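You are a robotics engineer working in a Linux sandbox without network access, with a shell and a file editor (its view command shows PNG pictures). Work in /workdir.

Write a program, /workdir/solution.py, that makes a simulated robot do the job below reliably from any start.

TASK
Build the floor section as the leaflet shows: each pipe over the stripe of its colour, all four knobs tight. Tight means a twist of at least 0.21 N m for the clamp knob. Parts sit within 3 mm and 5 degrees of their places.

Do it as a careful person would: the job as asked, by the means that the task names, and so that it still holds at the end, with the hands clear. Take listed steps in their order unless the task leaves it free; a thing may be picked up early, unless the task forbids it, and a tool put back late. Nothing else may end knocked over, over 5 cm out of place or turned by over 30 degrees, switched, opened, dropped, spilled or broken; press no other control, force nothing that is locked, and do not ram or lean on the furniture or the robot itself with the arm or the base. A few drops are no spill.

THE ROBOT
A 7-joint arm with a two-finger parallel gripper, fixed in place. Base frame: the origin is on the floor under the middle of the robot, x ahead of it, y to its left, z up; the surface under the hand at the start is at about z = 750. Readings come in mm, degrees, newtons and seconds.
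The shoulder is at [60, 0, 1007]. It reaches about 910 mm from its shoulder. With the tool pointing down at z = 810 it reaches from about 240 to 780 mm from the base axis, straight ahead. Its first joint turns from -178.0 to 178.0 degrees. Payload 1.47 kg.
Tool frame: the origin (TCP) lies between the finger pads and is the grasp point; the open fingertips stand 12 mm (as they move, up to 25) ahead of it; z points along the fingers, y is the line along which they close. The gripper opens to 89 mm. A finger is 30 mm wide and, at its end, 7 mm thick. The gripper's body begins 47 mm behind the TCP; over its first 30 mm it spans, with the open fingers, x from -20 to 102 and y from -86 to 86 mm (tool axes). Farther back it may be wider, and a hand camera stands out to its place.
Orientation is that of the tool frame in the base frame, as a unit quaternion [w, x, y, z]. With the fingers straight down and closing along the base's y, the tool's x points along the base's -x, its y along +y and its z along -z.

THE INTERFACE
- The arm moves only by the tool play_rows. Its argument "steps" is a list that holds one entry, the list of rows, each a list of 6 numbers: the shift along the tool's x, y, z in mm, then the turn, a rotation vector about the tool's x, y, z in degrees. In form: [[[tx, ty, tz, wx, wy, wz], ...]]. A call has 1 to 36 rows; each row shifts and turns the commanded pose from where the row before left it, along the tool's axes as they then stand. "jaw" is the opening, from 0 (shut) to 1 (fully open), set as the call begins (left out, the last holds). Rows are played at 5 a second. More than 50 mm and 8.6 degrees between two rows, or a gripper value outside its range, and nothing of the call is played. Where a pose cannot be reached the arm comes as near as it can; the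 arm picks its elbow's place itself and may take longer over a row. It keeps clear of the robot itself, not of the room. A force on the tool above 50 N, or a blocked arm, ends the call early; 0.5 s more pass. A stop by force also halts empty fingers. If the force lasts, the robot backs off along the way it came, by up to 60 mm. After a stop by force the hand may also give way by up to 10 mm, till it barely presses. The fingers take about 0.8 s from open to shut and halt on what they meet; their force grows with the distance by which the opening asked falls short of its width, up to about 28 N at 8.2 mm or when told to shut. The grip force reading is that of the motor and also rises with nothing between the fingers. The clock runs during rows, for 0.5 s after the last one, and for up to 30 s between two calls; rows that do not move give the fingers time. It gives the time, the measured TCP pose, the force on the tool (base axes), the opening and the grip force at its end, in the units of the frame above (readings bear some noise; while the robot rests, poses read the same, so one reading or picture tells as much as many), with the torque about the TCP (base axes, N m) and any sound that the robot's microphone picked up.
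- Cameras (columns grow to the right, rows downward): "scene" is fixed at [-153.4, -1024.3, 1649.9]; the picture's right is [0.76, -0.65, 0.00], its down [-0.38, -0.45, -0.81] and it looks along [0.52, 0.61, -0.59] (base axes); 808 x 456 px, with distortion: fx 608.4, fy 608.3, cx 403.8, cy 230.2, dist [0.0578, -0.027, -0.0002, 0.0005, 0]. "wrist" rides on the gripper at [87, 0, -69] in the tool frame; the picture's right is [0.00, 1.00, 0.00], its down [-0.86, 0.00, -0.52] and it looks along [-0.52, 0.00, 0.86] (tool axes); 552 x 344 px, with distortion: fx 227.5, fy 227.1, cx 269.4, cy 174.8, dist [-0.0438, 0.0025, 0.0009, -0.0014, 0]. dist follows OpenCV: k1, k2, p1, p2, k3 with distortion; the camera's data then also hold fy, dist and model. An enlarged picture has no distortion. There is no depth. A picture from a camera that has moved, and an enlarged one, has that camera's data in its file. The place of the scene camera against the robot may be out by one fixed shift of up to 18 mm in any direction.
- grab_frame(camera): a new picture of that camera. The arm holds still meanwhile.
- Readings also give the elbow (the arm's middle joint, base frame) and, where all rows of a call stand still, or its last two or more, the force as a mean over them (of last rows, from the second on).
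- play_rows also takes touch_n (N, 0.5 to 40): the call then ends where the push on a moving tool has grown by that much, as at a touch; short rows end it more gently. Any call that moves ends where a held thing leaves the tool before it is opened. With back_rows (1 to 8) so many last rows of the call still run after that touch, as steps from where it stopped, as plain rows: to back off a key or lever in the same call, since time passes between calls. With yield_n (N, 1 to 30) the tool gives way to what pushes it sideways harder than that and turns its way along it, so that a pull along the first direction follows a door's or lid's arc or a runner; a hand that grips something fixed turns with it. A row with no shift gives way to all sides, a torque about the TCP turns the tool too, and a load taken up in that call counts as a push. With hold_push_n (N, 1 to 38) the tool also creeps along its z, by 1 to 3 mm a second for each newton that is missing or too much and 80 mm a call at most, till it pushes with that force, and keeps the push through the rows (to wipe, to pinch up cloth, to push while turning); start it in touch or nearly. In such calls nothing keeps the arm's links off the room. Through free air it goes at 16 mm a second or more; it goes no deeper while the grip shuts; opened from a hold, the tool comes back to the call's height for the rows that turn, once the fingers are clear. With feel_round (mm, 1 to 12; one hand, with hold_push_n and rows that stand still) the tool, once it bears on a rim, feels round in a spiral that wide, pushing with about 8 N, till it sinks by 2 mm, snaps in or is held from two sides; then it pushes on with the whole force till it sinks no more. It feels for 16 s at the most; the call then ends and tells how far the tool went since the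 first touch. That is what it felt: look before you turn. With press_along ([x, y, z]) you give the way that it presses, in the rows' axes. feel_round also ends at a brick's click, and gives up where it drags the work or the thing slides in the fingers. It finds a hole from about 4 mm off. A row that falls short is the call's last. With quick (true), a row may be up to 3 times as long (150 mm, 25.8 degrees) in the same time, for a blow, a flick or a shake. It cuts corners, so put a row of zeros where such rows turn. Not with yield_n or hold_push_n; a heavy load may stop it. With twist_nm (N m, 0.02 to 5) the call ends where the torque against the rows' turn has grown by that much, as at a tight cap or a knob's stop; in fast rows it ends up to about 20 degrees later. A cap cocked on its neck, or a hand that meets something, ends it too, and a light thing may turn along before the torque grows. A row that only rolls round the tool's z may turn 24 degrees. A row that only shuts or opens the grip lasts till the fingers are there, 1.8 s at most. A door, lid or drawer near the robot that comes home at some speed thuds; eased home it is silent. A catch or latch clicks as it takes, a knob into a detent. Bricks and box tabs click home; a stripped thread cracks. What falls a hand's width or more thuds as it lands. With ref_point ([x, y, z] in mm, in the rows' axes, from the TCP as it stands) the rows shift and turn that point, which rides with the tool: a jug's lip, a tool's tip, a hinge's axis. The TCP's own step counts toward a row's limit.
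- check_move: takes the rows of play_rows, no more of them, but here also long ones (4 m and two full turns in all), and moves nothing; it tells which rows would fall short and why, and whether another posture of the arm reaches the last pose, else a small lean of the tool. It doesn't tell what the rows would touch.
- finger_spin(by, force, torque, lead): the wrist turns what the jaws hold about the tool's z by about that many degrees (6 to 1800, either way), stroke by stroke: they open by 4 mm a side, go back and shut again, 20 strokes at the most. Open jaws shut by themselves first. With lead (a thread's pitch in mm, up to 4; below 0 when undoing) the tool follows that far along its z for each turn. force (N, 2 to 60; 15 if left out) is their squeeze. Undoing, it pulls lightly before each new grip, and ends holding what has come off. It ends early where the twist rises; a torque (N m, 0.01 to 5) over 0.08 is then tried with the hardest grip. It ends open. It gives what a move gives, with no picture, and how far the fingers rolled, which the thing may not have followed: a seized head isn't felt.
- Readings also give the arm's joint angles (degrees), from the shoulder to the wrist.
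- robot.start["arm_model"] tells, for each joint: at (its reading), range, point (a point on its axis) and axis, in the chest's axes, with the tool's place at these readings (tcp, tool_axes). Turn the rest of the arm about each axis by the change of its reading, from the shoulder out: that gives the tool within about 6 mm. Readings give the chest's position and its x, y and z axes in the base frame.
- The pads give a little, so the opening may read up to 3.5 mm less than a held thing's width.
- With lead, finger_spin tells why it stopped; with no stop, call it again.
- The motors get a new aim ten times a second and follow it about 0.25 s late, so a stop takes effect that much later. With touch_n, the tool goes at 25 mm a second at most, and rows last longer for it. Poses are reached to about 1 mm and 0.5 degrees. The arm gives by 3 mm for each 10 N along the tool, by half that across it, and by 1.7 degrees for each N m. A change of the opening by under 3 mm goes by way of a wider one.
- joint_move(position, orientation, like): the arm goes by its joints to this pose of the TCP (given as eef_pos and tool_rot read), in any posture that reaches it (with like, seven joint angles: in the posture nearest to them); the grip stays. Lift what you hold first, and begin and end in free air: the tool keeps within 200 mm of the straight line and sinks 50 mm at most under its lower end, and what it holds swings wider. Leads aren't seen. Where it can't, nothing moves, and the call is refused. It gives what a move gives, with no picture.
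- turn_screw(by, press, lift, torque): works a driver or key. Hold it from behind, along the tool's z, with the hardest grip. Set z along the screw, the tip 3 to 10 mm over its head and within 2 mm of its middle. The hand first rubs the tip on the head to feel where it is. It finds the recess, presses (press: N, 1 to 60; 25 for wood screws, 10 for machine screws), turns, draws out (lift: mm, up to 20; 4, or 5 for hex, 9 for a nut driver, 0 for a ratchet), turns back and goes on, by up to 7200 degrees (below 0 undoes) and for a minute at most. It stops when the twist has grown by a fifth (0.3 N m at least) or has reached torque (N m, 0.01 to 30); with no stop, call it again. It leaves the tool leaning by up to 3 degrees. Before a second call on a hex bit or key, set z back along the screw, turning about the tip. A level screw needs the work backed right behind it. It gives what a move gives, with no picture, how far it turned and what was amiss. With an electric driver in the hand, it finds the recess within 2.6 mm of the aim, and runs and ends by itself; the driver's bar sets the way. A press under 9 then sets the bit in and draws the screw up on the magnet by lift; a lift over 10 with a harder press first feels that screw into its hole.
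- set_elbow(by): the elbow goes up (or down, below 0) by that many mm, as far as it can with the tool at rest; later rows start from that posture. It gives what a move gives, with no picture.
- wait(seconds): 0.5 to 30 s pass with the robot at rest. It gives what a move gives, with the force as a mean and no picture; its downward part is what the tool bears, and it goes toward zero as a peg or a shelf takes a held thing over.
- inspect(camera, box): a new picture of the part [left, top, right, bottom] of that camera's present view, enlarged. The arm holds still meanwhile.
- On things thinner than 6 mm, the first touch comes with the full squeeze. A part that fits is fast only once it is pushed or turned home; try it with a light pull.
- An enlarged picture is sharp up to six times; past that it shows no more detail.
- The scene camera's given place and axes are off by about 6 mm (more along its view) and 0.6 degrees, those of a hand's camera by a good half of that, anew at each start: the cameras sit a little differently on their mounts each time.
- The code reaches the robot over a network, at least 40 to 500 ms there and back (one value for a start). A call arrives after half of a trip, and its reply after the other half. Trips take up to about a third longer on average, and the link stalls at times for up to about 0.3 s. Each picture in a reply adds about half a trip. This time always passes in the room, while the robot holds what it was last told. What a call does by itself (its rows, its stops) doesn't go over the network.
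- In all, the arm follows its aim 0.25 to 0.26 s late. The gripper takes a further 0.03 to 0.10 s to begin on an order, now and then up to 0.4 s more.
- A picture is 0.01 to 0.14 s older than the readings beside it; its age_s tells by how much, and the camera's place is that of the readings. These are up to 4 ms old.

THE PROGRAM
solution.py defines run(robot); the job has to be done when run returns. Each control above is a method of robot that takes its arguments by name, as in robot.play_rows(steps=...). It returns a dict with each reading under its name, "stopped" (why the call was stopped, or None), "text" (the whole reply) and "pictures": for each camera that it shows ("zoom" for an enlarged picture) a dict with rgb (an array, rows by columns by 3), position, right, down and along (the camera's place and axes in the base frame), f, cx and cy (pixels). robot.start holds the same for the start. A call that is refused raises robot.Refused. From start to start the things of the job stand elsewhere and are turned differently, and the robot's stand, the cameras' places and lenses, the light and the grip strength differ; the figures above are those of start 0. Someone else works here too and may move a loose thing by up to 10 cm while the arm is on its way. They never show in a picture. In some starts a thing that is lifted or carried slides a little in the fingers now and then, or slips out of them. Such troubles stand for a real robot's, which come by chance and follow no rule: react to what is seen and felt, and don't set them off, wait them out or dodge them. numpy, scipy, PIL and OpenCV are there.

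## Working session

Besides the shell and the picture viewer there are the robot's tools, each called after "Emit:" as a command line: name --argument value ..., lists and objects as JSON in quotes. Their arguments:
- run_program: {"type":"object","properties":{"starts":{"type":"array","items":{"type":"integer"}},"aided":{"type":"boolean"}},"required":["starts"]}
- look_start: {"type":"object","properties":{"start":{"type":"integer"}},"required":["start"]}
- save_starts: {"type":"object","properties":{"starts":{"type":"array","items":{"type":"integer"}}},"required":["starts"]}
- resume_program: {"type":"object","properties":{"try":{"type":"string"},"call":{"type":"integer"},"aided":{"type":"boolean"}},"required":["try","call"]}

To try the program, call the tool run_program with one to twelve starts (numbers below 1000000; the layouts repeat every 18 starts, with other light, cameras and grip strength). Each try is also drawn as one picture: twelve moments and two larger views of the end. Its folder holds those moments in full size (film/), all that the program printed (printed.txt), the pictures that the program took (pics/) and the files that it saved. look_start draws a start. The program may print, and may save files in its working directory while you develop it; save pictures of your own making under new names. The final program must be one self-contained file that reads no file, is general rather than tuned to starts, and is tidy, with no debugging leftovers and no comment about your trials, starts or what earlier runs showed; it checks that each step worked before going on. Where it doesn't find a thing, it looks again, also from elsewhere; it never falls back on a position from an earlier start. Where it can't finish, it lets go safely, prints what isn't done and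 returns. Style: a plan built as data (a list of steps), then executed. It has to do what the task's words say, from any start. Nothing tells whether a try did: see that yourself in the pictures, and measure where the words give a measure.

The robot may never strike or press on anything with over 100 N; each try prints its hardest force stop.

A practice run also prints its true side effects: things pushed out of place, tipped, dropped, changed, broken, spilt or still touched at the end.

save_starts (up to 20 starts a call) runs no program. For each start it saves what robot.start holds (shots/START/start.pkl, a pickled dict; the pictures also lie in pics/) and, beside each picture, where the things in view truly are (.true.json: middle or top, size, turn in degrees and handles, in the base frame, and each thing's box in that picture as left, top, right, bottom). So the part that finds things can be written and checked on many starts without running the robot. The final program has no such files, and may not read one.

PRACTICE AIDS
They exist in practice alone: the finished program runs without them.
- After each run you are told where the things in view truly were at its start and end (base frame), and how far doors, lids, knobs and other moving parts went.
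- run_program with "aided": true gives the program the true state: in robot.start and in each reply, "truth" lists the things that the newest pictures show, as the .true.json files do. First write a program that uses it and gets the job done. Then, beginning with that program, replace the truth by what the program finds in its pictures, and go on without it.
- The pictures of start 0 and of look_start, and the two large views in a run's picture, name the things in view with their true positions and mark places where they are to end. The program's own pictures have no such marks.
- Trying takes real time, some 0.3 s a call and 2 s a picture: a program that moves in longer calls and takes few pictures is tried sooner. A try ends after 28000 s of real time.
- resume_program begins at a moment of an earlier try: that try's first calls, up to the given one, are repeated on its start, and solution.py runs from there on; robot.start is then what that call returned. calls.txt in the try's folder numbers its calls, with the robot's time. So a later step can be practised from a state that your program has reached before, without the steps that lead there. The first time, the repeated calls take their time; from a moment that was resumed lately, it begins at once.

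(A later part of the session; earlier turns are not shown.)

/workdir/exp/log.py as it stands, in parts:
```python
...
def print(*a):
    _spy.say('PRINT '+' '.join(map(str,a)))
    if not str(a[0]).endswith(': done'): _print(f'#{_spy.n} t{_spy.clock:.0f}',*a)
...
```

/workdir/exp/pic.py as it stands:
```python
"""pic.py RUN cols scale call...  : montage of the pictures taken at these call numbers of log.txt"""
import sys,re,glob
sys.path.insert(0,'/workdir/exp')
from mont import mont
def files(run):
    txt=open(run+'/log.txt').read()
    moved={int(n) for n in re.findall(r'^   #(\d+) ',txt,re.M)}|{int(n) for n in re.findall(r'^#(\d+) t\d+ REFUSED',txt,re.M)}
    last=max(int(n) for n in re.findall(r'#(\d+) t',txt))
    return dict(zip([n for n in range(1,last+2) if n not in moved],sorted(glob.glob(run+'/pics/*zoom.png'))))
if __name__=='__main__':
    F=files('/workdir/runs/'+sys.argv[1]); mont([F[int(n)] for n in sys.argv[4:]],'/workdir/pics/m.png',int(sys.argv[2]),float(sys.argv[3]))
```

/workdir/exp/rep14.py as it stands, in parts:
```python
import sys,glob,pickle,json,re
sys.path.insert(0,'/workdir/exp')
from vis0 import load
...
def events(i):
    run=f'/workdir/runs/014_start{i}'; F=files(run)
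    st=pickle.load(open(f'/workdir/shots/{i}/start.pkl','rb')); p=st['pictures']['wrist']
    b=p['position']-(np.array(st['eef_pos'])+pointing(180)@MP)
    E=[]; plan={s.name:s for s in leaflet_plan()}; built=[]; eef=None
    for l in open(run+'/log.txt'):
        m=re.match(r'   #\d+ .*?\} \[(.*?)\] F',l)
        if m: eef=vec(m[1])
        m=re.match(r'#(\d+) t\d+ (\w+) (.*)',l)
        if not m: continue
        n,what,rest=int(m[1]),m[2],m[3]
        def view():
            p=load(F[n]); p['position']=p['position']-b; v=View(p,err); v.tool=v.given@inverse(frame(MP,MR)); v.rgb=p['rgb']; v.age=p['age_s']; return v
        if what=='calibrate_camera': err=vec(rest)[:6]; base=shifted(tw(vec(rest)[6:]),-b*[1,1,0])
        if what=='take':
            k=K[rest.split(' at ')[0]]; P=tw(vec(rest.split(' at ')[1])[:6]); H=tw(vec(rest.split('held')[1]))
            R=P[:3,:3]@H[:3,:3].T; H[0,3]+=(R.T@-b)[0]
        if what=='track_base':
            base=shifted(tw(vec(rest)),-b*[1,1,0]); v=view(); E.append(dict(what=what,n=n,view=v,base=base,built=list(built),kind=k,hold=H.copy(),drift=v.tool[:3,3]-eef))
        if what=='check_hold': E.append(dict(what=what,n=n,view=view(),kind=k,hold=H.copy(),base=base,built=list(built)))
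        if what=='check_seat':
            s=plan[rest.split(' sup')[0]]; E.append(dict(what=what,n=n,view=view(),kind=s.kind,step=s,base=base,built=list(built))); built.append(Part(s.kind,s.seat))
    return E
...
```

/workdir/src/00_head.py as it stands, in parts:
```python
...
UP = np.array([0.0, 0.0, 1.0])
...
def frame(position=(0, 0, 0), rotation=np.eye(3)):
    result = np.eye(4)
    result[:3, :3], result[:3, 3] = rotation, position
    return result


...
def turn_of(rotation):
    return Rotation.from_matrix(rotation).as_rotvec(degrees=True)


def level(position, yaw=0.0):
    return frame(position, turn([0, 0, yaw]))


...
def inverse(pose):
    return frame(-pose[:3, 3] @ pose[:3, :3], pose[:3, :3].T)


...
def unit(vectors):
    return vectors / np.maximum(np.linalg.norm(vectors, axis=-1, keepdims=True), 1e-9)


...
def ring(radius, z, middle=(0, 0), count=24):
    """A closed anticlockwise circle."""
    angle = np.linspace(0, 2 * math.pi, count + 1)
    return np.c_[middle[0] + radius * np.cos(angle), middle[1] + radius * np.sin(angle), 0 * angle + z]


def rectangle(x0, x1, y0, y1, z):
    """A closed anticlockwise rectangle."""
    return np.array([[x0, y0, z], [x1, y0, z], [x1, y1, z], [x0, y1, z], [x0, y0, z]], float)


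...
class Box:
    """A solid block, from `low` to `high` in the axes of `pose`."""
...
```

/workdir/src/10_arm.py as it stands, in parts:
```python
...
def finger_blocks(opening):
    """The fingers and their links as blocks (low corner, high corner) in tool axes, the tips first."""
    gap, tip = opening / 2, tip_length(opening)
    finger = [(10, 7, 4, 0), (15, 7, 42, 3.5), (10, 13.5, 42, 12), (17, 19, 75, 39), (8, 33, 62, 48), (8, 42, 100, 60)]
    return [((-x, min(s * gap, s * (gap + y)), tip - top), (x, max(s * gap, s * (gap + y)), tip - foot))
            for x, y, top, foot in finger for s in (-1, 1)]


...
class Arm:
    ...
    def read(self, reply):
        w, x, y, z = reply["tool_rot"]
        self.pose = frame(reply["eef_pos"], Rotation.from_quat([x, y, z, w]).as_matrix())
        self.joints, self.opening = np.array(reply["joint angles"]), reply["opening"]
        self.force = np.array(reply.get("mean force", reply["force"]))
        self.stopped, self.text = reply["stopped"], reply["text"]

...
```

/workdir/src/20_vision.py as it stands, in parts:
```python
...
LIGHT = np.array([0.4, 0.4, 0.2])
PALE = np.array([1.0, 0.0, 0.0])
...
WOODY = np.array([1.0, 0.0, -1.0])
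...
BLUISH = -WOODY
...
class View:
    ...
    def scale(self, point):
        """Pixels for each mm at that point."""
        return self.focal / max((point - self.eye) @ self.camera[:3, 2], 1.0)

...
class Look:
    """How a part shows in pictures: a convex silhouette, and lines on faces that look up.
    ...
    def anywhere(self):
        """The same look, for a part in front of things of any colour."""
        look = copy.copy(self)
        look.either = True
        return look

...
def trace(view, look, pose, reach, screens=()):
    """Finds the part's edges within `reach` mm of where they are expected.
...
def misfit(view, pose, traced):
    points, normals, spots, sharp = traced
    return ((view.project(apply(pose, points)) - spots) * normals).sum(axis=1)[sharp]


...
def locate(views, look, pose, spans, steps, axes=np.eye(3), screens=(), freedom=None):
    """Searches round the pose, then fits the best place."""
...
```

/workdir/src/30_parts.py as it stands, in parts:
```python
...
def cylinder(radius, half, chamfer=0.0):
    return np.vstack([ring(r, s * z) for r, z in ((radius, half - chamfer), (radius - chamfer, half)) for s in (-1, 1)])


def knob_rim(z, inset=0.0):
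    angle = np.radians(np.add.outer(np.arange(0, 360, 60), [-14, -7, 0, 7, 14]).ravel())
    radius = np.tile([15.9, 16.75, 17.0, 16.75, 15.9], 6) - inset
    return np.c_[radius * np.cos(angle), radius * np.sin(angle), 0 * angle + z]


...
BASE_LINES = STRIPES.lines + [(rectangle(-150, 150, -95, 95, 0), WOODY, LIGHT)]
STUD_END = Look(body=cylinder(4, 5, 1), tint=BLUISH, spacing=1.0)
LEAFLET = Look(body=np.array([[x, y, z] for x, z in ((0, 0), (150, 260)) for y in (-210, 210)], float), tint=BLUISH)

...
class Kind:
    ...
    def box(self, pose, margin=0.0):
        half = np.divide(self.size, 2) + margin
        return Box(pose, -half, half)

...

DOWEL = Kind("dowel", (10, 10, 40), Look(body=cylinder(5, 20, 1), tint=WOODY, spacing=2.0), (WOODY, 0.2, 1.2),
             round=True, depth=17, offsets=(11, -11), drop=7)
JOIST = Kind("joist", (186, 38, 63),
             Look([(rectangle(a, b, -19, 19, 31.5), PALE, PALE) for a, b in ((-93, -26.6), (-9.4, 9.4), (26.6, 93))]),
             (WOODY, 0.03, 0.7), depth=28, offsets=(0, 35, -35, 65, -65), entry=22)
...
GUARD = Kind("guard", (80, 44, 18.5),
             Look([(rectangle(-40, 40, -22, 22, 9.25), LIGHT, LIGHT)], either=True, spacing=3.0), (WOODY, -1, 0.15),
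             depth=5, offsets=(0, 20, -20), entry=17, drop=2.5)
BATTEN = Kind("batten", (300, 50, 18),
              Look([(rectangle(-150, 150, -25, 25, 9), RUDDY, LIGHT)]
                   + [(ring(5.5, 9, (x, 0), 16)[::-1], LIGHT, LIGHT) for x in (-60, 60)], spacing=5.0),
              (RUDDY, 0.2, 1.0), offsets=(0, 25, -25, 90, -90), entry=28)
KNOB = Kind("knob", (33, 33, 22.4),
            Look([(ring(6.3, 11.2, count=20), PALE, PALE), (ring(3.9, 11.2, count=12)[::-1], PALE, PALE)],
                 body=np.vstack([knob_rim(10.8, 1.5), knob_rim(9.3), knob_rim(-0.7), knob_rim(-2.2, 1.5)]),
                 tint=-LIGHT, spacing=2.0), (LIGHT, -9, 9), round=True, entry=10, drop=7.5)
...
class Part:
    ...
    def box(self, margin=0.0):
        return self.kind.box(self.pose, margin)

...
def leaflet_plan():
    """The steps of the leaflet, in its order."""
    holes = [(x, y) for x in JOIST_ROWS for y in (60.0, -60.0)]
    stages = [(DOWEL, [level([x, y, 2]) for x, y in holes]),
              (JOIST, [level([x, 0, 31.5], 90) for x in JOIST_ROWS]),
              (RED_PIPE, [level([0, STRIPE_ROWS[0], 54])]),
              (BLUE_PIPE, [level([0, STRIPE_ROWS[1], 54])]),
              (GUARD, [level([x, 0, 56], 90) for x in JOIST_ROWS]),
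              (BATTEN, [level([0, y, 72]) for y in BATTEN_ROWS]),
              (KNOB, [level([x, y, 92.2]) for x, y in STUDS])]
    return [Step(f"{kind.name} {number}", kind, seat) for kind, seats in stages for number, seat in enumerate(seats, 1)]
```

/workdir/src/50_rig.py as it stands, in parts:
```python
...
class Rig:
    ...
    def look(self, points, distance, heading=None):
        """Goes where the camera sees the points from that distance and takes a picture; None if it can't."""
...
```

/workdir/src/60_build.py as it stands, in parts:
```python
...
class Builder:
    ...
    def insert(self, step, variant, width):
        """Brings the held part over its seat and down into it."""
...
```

View /workdir/pics/m.png

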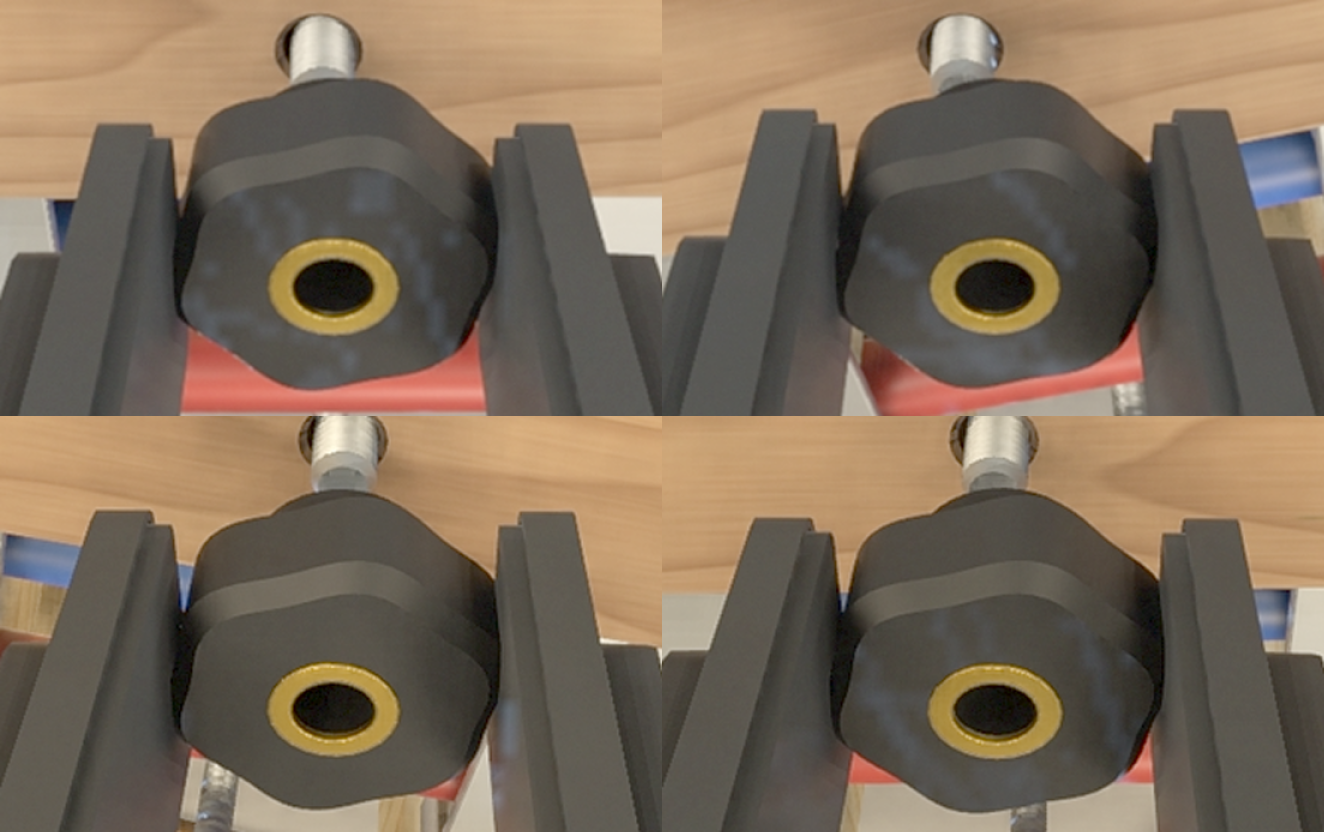

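```bash
cd /workdir && grep -n "def look\|inspect\|'T'" exp/lib0.py | head; python3 - <<'E'
p='src/30_parts.py'; s=open(p).read()
s=s.replace('''STUD_END = Look(body=cylinder(4, 5, 1), tint=BLUISH, spacing=1.0)
''','''HOLE = Look([(ring(6.2, -2, count=32)[::-1], LIGHT, LIGHT)])  # in the axes of a seated dowel
STUD_END = Look(body=cylinder(4, 3, 1) - 3 * UP, tint=BLUISH, spacing=1.0)  # in the axes of a seated knob
''')
s=s.replace('''Look(body=cylinder(5, 20, 1), tint=WOODY''','''Look(body=cylinder(4.8, 20, 1), tint=WOODY''')
s=s.replace('''rectangle(a, b, -19, 19, 31.5), PALE, PALE) for a, b in ((-93, -26.6), (-9.4, 9.4), (26.6, 93))''','''rectangle(a, b, -18.7, 18.7, 31.5), PALE, PALE) for a, b in ((-92.4, -26.6), (-9.4, 9.4), (26.6, 92.4))''')
s=s.replace('rectangle(-40, 40, -22, 22, 9.25)','rectangle(-39.8, 39.8, -21.6, 21.6, 9.25)').replace('(WOODY, -1, 0.15)','(WOODY, -1, 0.3)')
s=s.replace('rectangle(-150, 150, -25, 25, 9)','rectangle(-149.7, 149.7, -24.75, 24.75, 9)')
s=s.replace('''(33, 33, 22.4)''','''(33, 33, 20)''').replace('ring(6.3, 11.2, count=20)','ring(6.2, 10, count=20)').replace('ring(3.9, 11.2, count=12)','ring(4.05, 10, count=12)')
s=s.replace('knob_rim(10.8, 1.5), knob_rim(9.3), knob_rim(-0.7), knob_rim(-2.2, 1.5)','knob_rim(9.6, 1.5), knob_rim(8.1), knob_rim(-1.9), knob_rim(-3.4, 1.5)')
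s=s.replace('level([x, y, 92.2])','level([x, y, 91])')
open(p,'w').write(s)
E
cat > exp/a7.py <<'E'
import sys
sys.path.insert(0,'/workdir/exp')
from rep14 import *
np.set_printoptions(suppress=True,linewidth=200,precision=1)
for i in (0,1,2,4):
    print('==',i); out={}; ims=[]
    for e in events(i):
        v=e['view']
        if e['what']=='check_hold':
            k=e['kind']; H0=e['hold'].copy()
            if k is KNOB: H0=H0@frame([0,0,-1.2]); H0[0,3]-=.8
            P=v.tool@H0; w=k.size[1]
            scr=[Box(v.tool,np.subtract(a,1),np.add(b,1)) for a,b in finger_blocks(w)]
            fit=locate([v],k.look.anywhere(),P,[6,0,6,0,6,0],[1,1,1,1,1.5,1],v.tool[:3,:3],scr,freedom=[3,.3,3,0,4,0]); H=inverse(v.tool)@fit.pose
            d=H[:3,3]-H0[:3,3]; ray=unit(H0[:3,3]-MP); perp=np.array([ray[2],0,-ray[0]])
            o=f"{fit.support:.2f}(p{d@perp:.1f},a{d@ray:.1f},r{turn_of(H[:3,:3]@H0[:3,:3].T)[1]:.1f})"
            if k is DOWEL:
                st=leaflet_plan()[len(e['built'])]; seat=e['base']@st.seat
                f=locate([v],HOLE,seat,[3,3,0,0,0,0],[.5]*6,screens=[k.box(fit.pose,.5)])
                t=trace(v,HOLE,f.pose,1.2); o+=f"[h{f.support:.1f} {(f.pose-seat)[:2,3]} e{np.median(misfit(v,f.pose,t))/v.scale(seat[:3,3]):.2f}]"
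            out.setdefault(k.name,[]).append(o)
    for k,o in out.items(): print(k,' '.join(o))
E
OMP_NUM_THREADS=1 python3 exp/a7.py
```

```text
64:        r=s.r.grab_frame(camera=cam) if box is None else s.r.inspect(camera=cam,box=box)
65:        p=list(r['pictures'].values())[0]; p=dict(p); p['T']=s.T.copy(); p['tag']=tag; p['truth']=r.get('truth'); s.log.append(p); return p
== 0
dowel 0.96(p0.4,a5.1,r3.2)[h1.0 [ 0.1 -1.9] e-0.04] 0.91(p0.3,a5.9,r2.9)[h1.0 [0.  0.1] e-0.01] 1.00(p0.8,a7.4,r5.0)[h1.0 [-0.4  0.3] e-0.05] 0.87(p0.6,a7.8,r4.4)[h1.0 [-0.3  0.3] e-0.02] 0.83(p2.7,a1.3,r7.0)[h0.9 [-2.8 -3.8] e-0.06] 0.95(p-0.1,a5.6,r3.2)[h1.0 [-0.2  4.6] e-0.02] 0.59(p-8.0,a-1.0,r2.6)[h1.0 [0. 2.] e-0.03] 0.62(p8.9,a0.3,r1.8)[h0.0 [-3. -3.] e-0.36] 0.22(p-3.5,a0.4,r-5.9)[h0.0 [-3. -3.] enan] 1.00(p1.7,a0.0,r-6.2)[h0.0 [-0.5  1. ] enan]
joist 0.86(p0.0,a2.3,r-0.2) 0.81(p0.5,a0.6,r0.3) 0.83(p0.4,a0.4,r0.3)
batten 0.76(p1.2,a0.6,r0.0) 0.95(p0.3,a1.6,r-0.3) 0.97(p0.4,a1.7,r-0.3)
red pipe 0.93(p-1.2,a0.1,r-1.6)
blue pipe 0.95(p3.7,a2.6,r1.2)
guard 0.98(p0.6,a-0.5,r0.6) 0.93(p1.5,a-1.6,r-0.4) 0.98(p1.0,a1.6,r-2.6) 0.98(p0.9,a-1.3,r0.7)
knob 0.99(p-0.0,a-0.2,r-0.3) 0.99(p-0.0,a-0.4,r0.3) 0.99(p0.0,a-0.3,r-0.1) 0.96(p0.3,a-0.4,r0.6)
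== 1
dowel 0.91(p0.0,a6.3,r5.1)[h1.0 [-0.3  1.5] e-0.04] 0.95(p-0.2,a0.9,r-0.1)[h1.0 [-0.2 -0.3] e-0.06] 0.96(p0.4,a-1.2,r-1.7)[h1.0 [-0.2  1.4] e-0.05] 1.00(p0.3,a5.8,r3.0)[h1.0 [-0.2  0.4] e-0.06] 0.96(p-0.3,a4.9,r4.6)[h1.0 [ 0.5 -0.5] e-0.01] 0.87(p-0.2,a3.7,r2.4)[h1.0 [ 0.1 -0.1] e-0.02]
joist 0.82(p-0.2,a1.7,r-0.5) 0.84(p-0.3,a1.4,r-0.6) 0.84(p0.0,a1.6,r-0.3)
red pipe 0.91(p5.3,a0.6,r1.3)
blue pipe 0.96(p5.9,a-1.4,r3.8)
guard 0.97(p-0.0,a0.0,r1.2) 0.86(p-1.4,a0.3,r-1.6) 1.00(p0.6,a1.9,r-2.6)
batten 0.97(p0.2,a1.4,r-0.2) 0.88(p-0.4,a1.2,r-0.6)
knob 0.94(p-0.0,a-0.7,r0.1) 0.96(p-0.2,a-0.3,r0.2) 0.83(p0.0,a-0.5,r-0.7) 0.96(p-0.2,a0.4,r0.0) 0.94(p-0.4,a-0.7,r0.4)
== 2
dowel 0.96(p-0.1,a8.4,r5.4)[h1.0 [0.7 0.4] e-0.04] 1.00(p-0.7,a8.1,r4.8)[h1.0 [0.4 2. ] e-0.03] 1.00(p-4.0,a4.8,r-6.9)[h1.0 [-0.   1.7] e-0.01] 0.64(p3.0,a-5.1,r5.1)[h1.0 [0.3 1.6] e-0.01] 0.96(p-0.3,a8.4,r5.7)[h1.0 [0.5 1.1] e-0.04] 0.88(p0.6,a7.2,r4.4)[h1.0 [0.1 0.4] e-0.02] 0.83(p0.2,a6.4,r3.8)[h1.0 [ 0.1 -1.3] e-0.06] 1.00(p-0.4,a7.8,r4.6)[h1.0 [-0.1  1.4] e-0.00]
joist 0.78(p-0.3,a3.2,r-1.3) 0.80(p-0.8,a2.4,r-3.7) 0.76(p-1.0,a2.8,r-1.6) 0.79(p0.2,a-1.0,r-0.3) 0.83(p-0.0,a2.7,r-1.1) 0.79(p-0.2,a2.6,r-1.6) 0.80(p-0.2,a2.7,r-1.5) 0.80(p-0.2,a-0.8,r-3.8) 0.87(p0.2,a2.6,r-0.8) 0.84(p-1.1,a1.9,r-4.8) 0.80(p-1.7,a1.5,r-4.6) 0.84(p-0.1,a2.6,r-0.9) 0.87(p0.2,a2.8,r-0.8)
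red pipe 0.77(p5.3,a1.6,r0.3)
blue pipe 0.90(p-0.2,a-2.0,r-2.1)
guard 0.92(p0.9,a0.1,r0.6) 0.77(p0.8,a1.2,r0.1) 0.98(p1.1,a1.2,r-0.0)
batten 0.93(p0.9,a1.1,r-0.6) 0.97(p-0.4,a2.2,r-0.5)
knob 0.92(p-0.0,a0.3,r-1.0) 0.94(p-0.1,a-0.3,r-0.6) 0.93(p0.2,a0.1,r-0.8) 0.91(p1.4,a-1.3,r0.0) 0.92(p-0.5,a0.8,r-1.5)
== 4
dowel 0.82(p-0.8,a5.7,r4.6)[h1.0 [-1.8 -0.7] e-0.05] 0.86(p-1.4,a6.8,r3.6)[h0.9 [-0.4 -3.4] e-0.02] 0.95(p-0.7,a7.1,r4.3)[h1.0 [-1.6 -0.9] e-0.07] 1.00(p-0.7,a8.5,r6.0)[h1.0 [-0.3 -0.5] e-0.03] 0.82(p-0.8,a7.9,r5.7)[h1.0 [-3.2 -0. ] e-0.03] 0.82(p-0.5,a6.9,r4.9)[h1.0 [-0.6  1.2] e-0.04]
joist 0.67(p0.3,a0.0,r0.3) 0.65(p0.4,a-0.1,r0.1) 0.66(p2.5,a3.8,r-0.1) 0.64(p2.0,a3.5,r-0.6) 0.64(p1.3,a2.8,r0.2) 0.68(p1.1,a1.9,r-0.3) 0.73(p-1.0,a3.3,r-0.8)
red pipe 0.74(p-1.3,a2.4,r0.1)
numpy/_core/fromnumeric.py:3860: RuntimeWarning: Mean of empty slice.
  return _methods._mean(a, axis=axis, dtype=dtype,
numpy/_core/_methods.py:144: RuntimeWarning: invalid value encountered in scalar divide
  ret = ret.dtype.type(ret / rcount)
```

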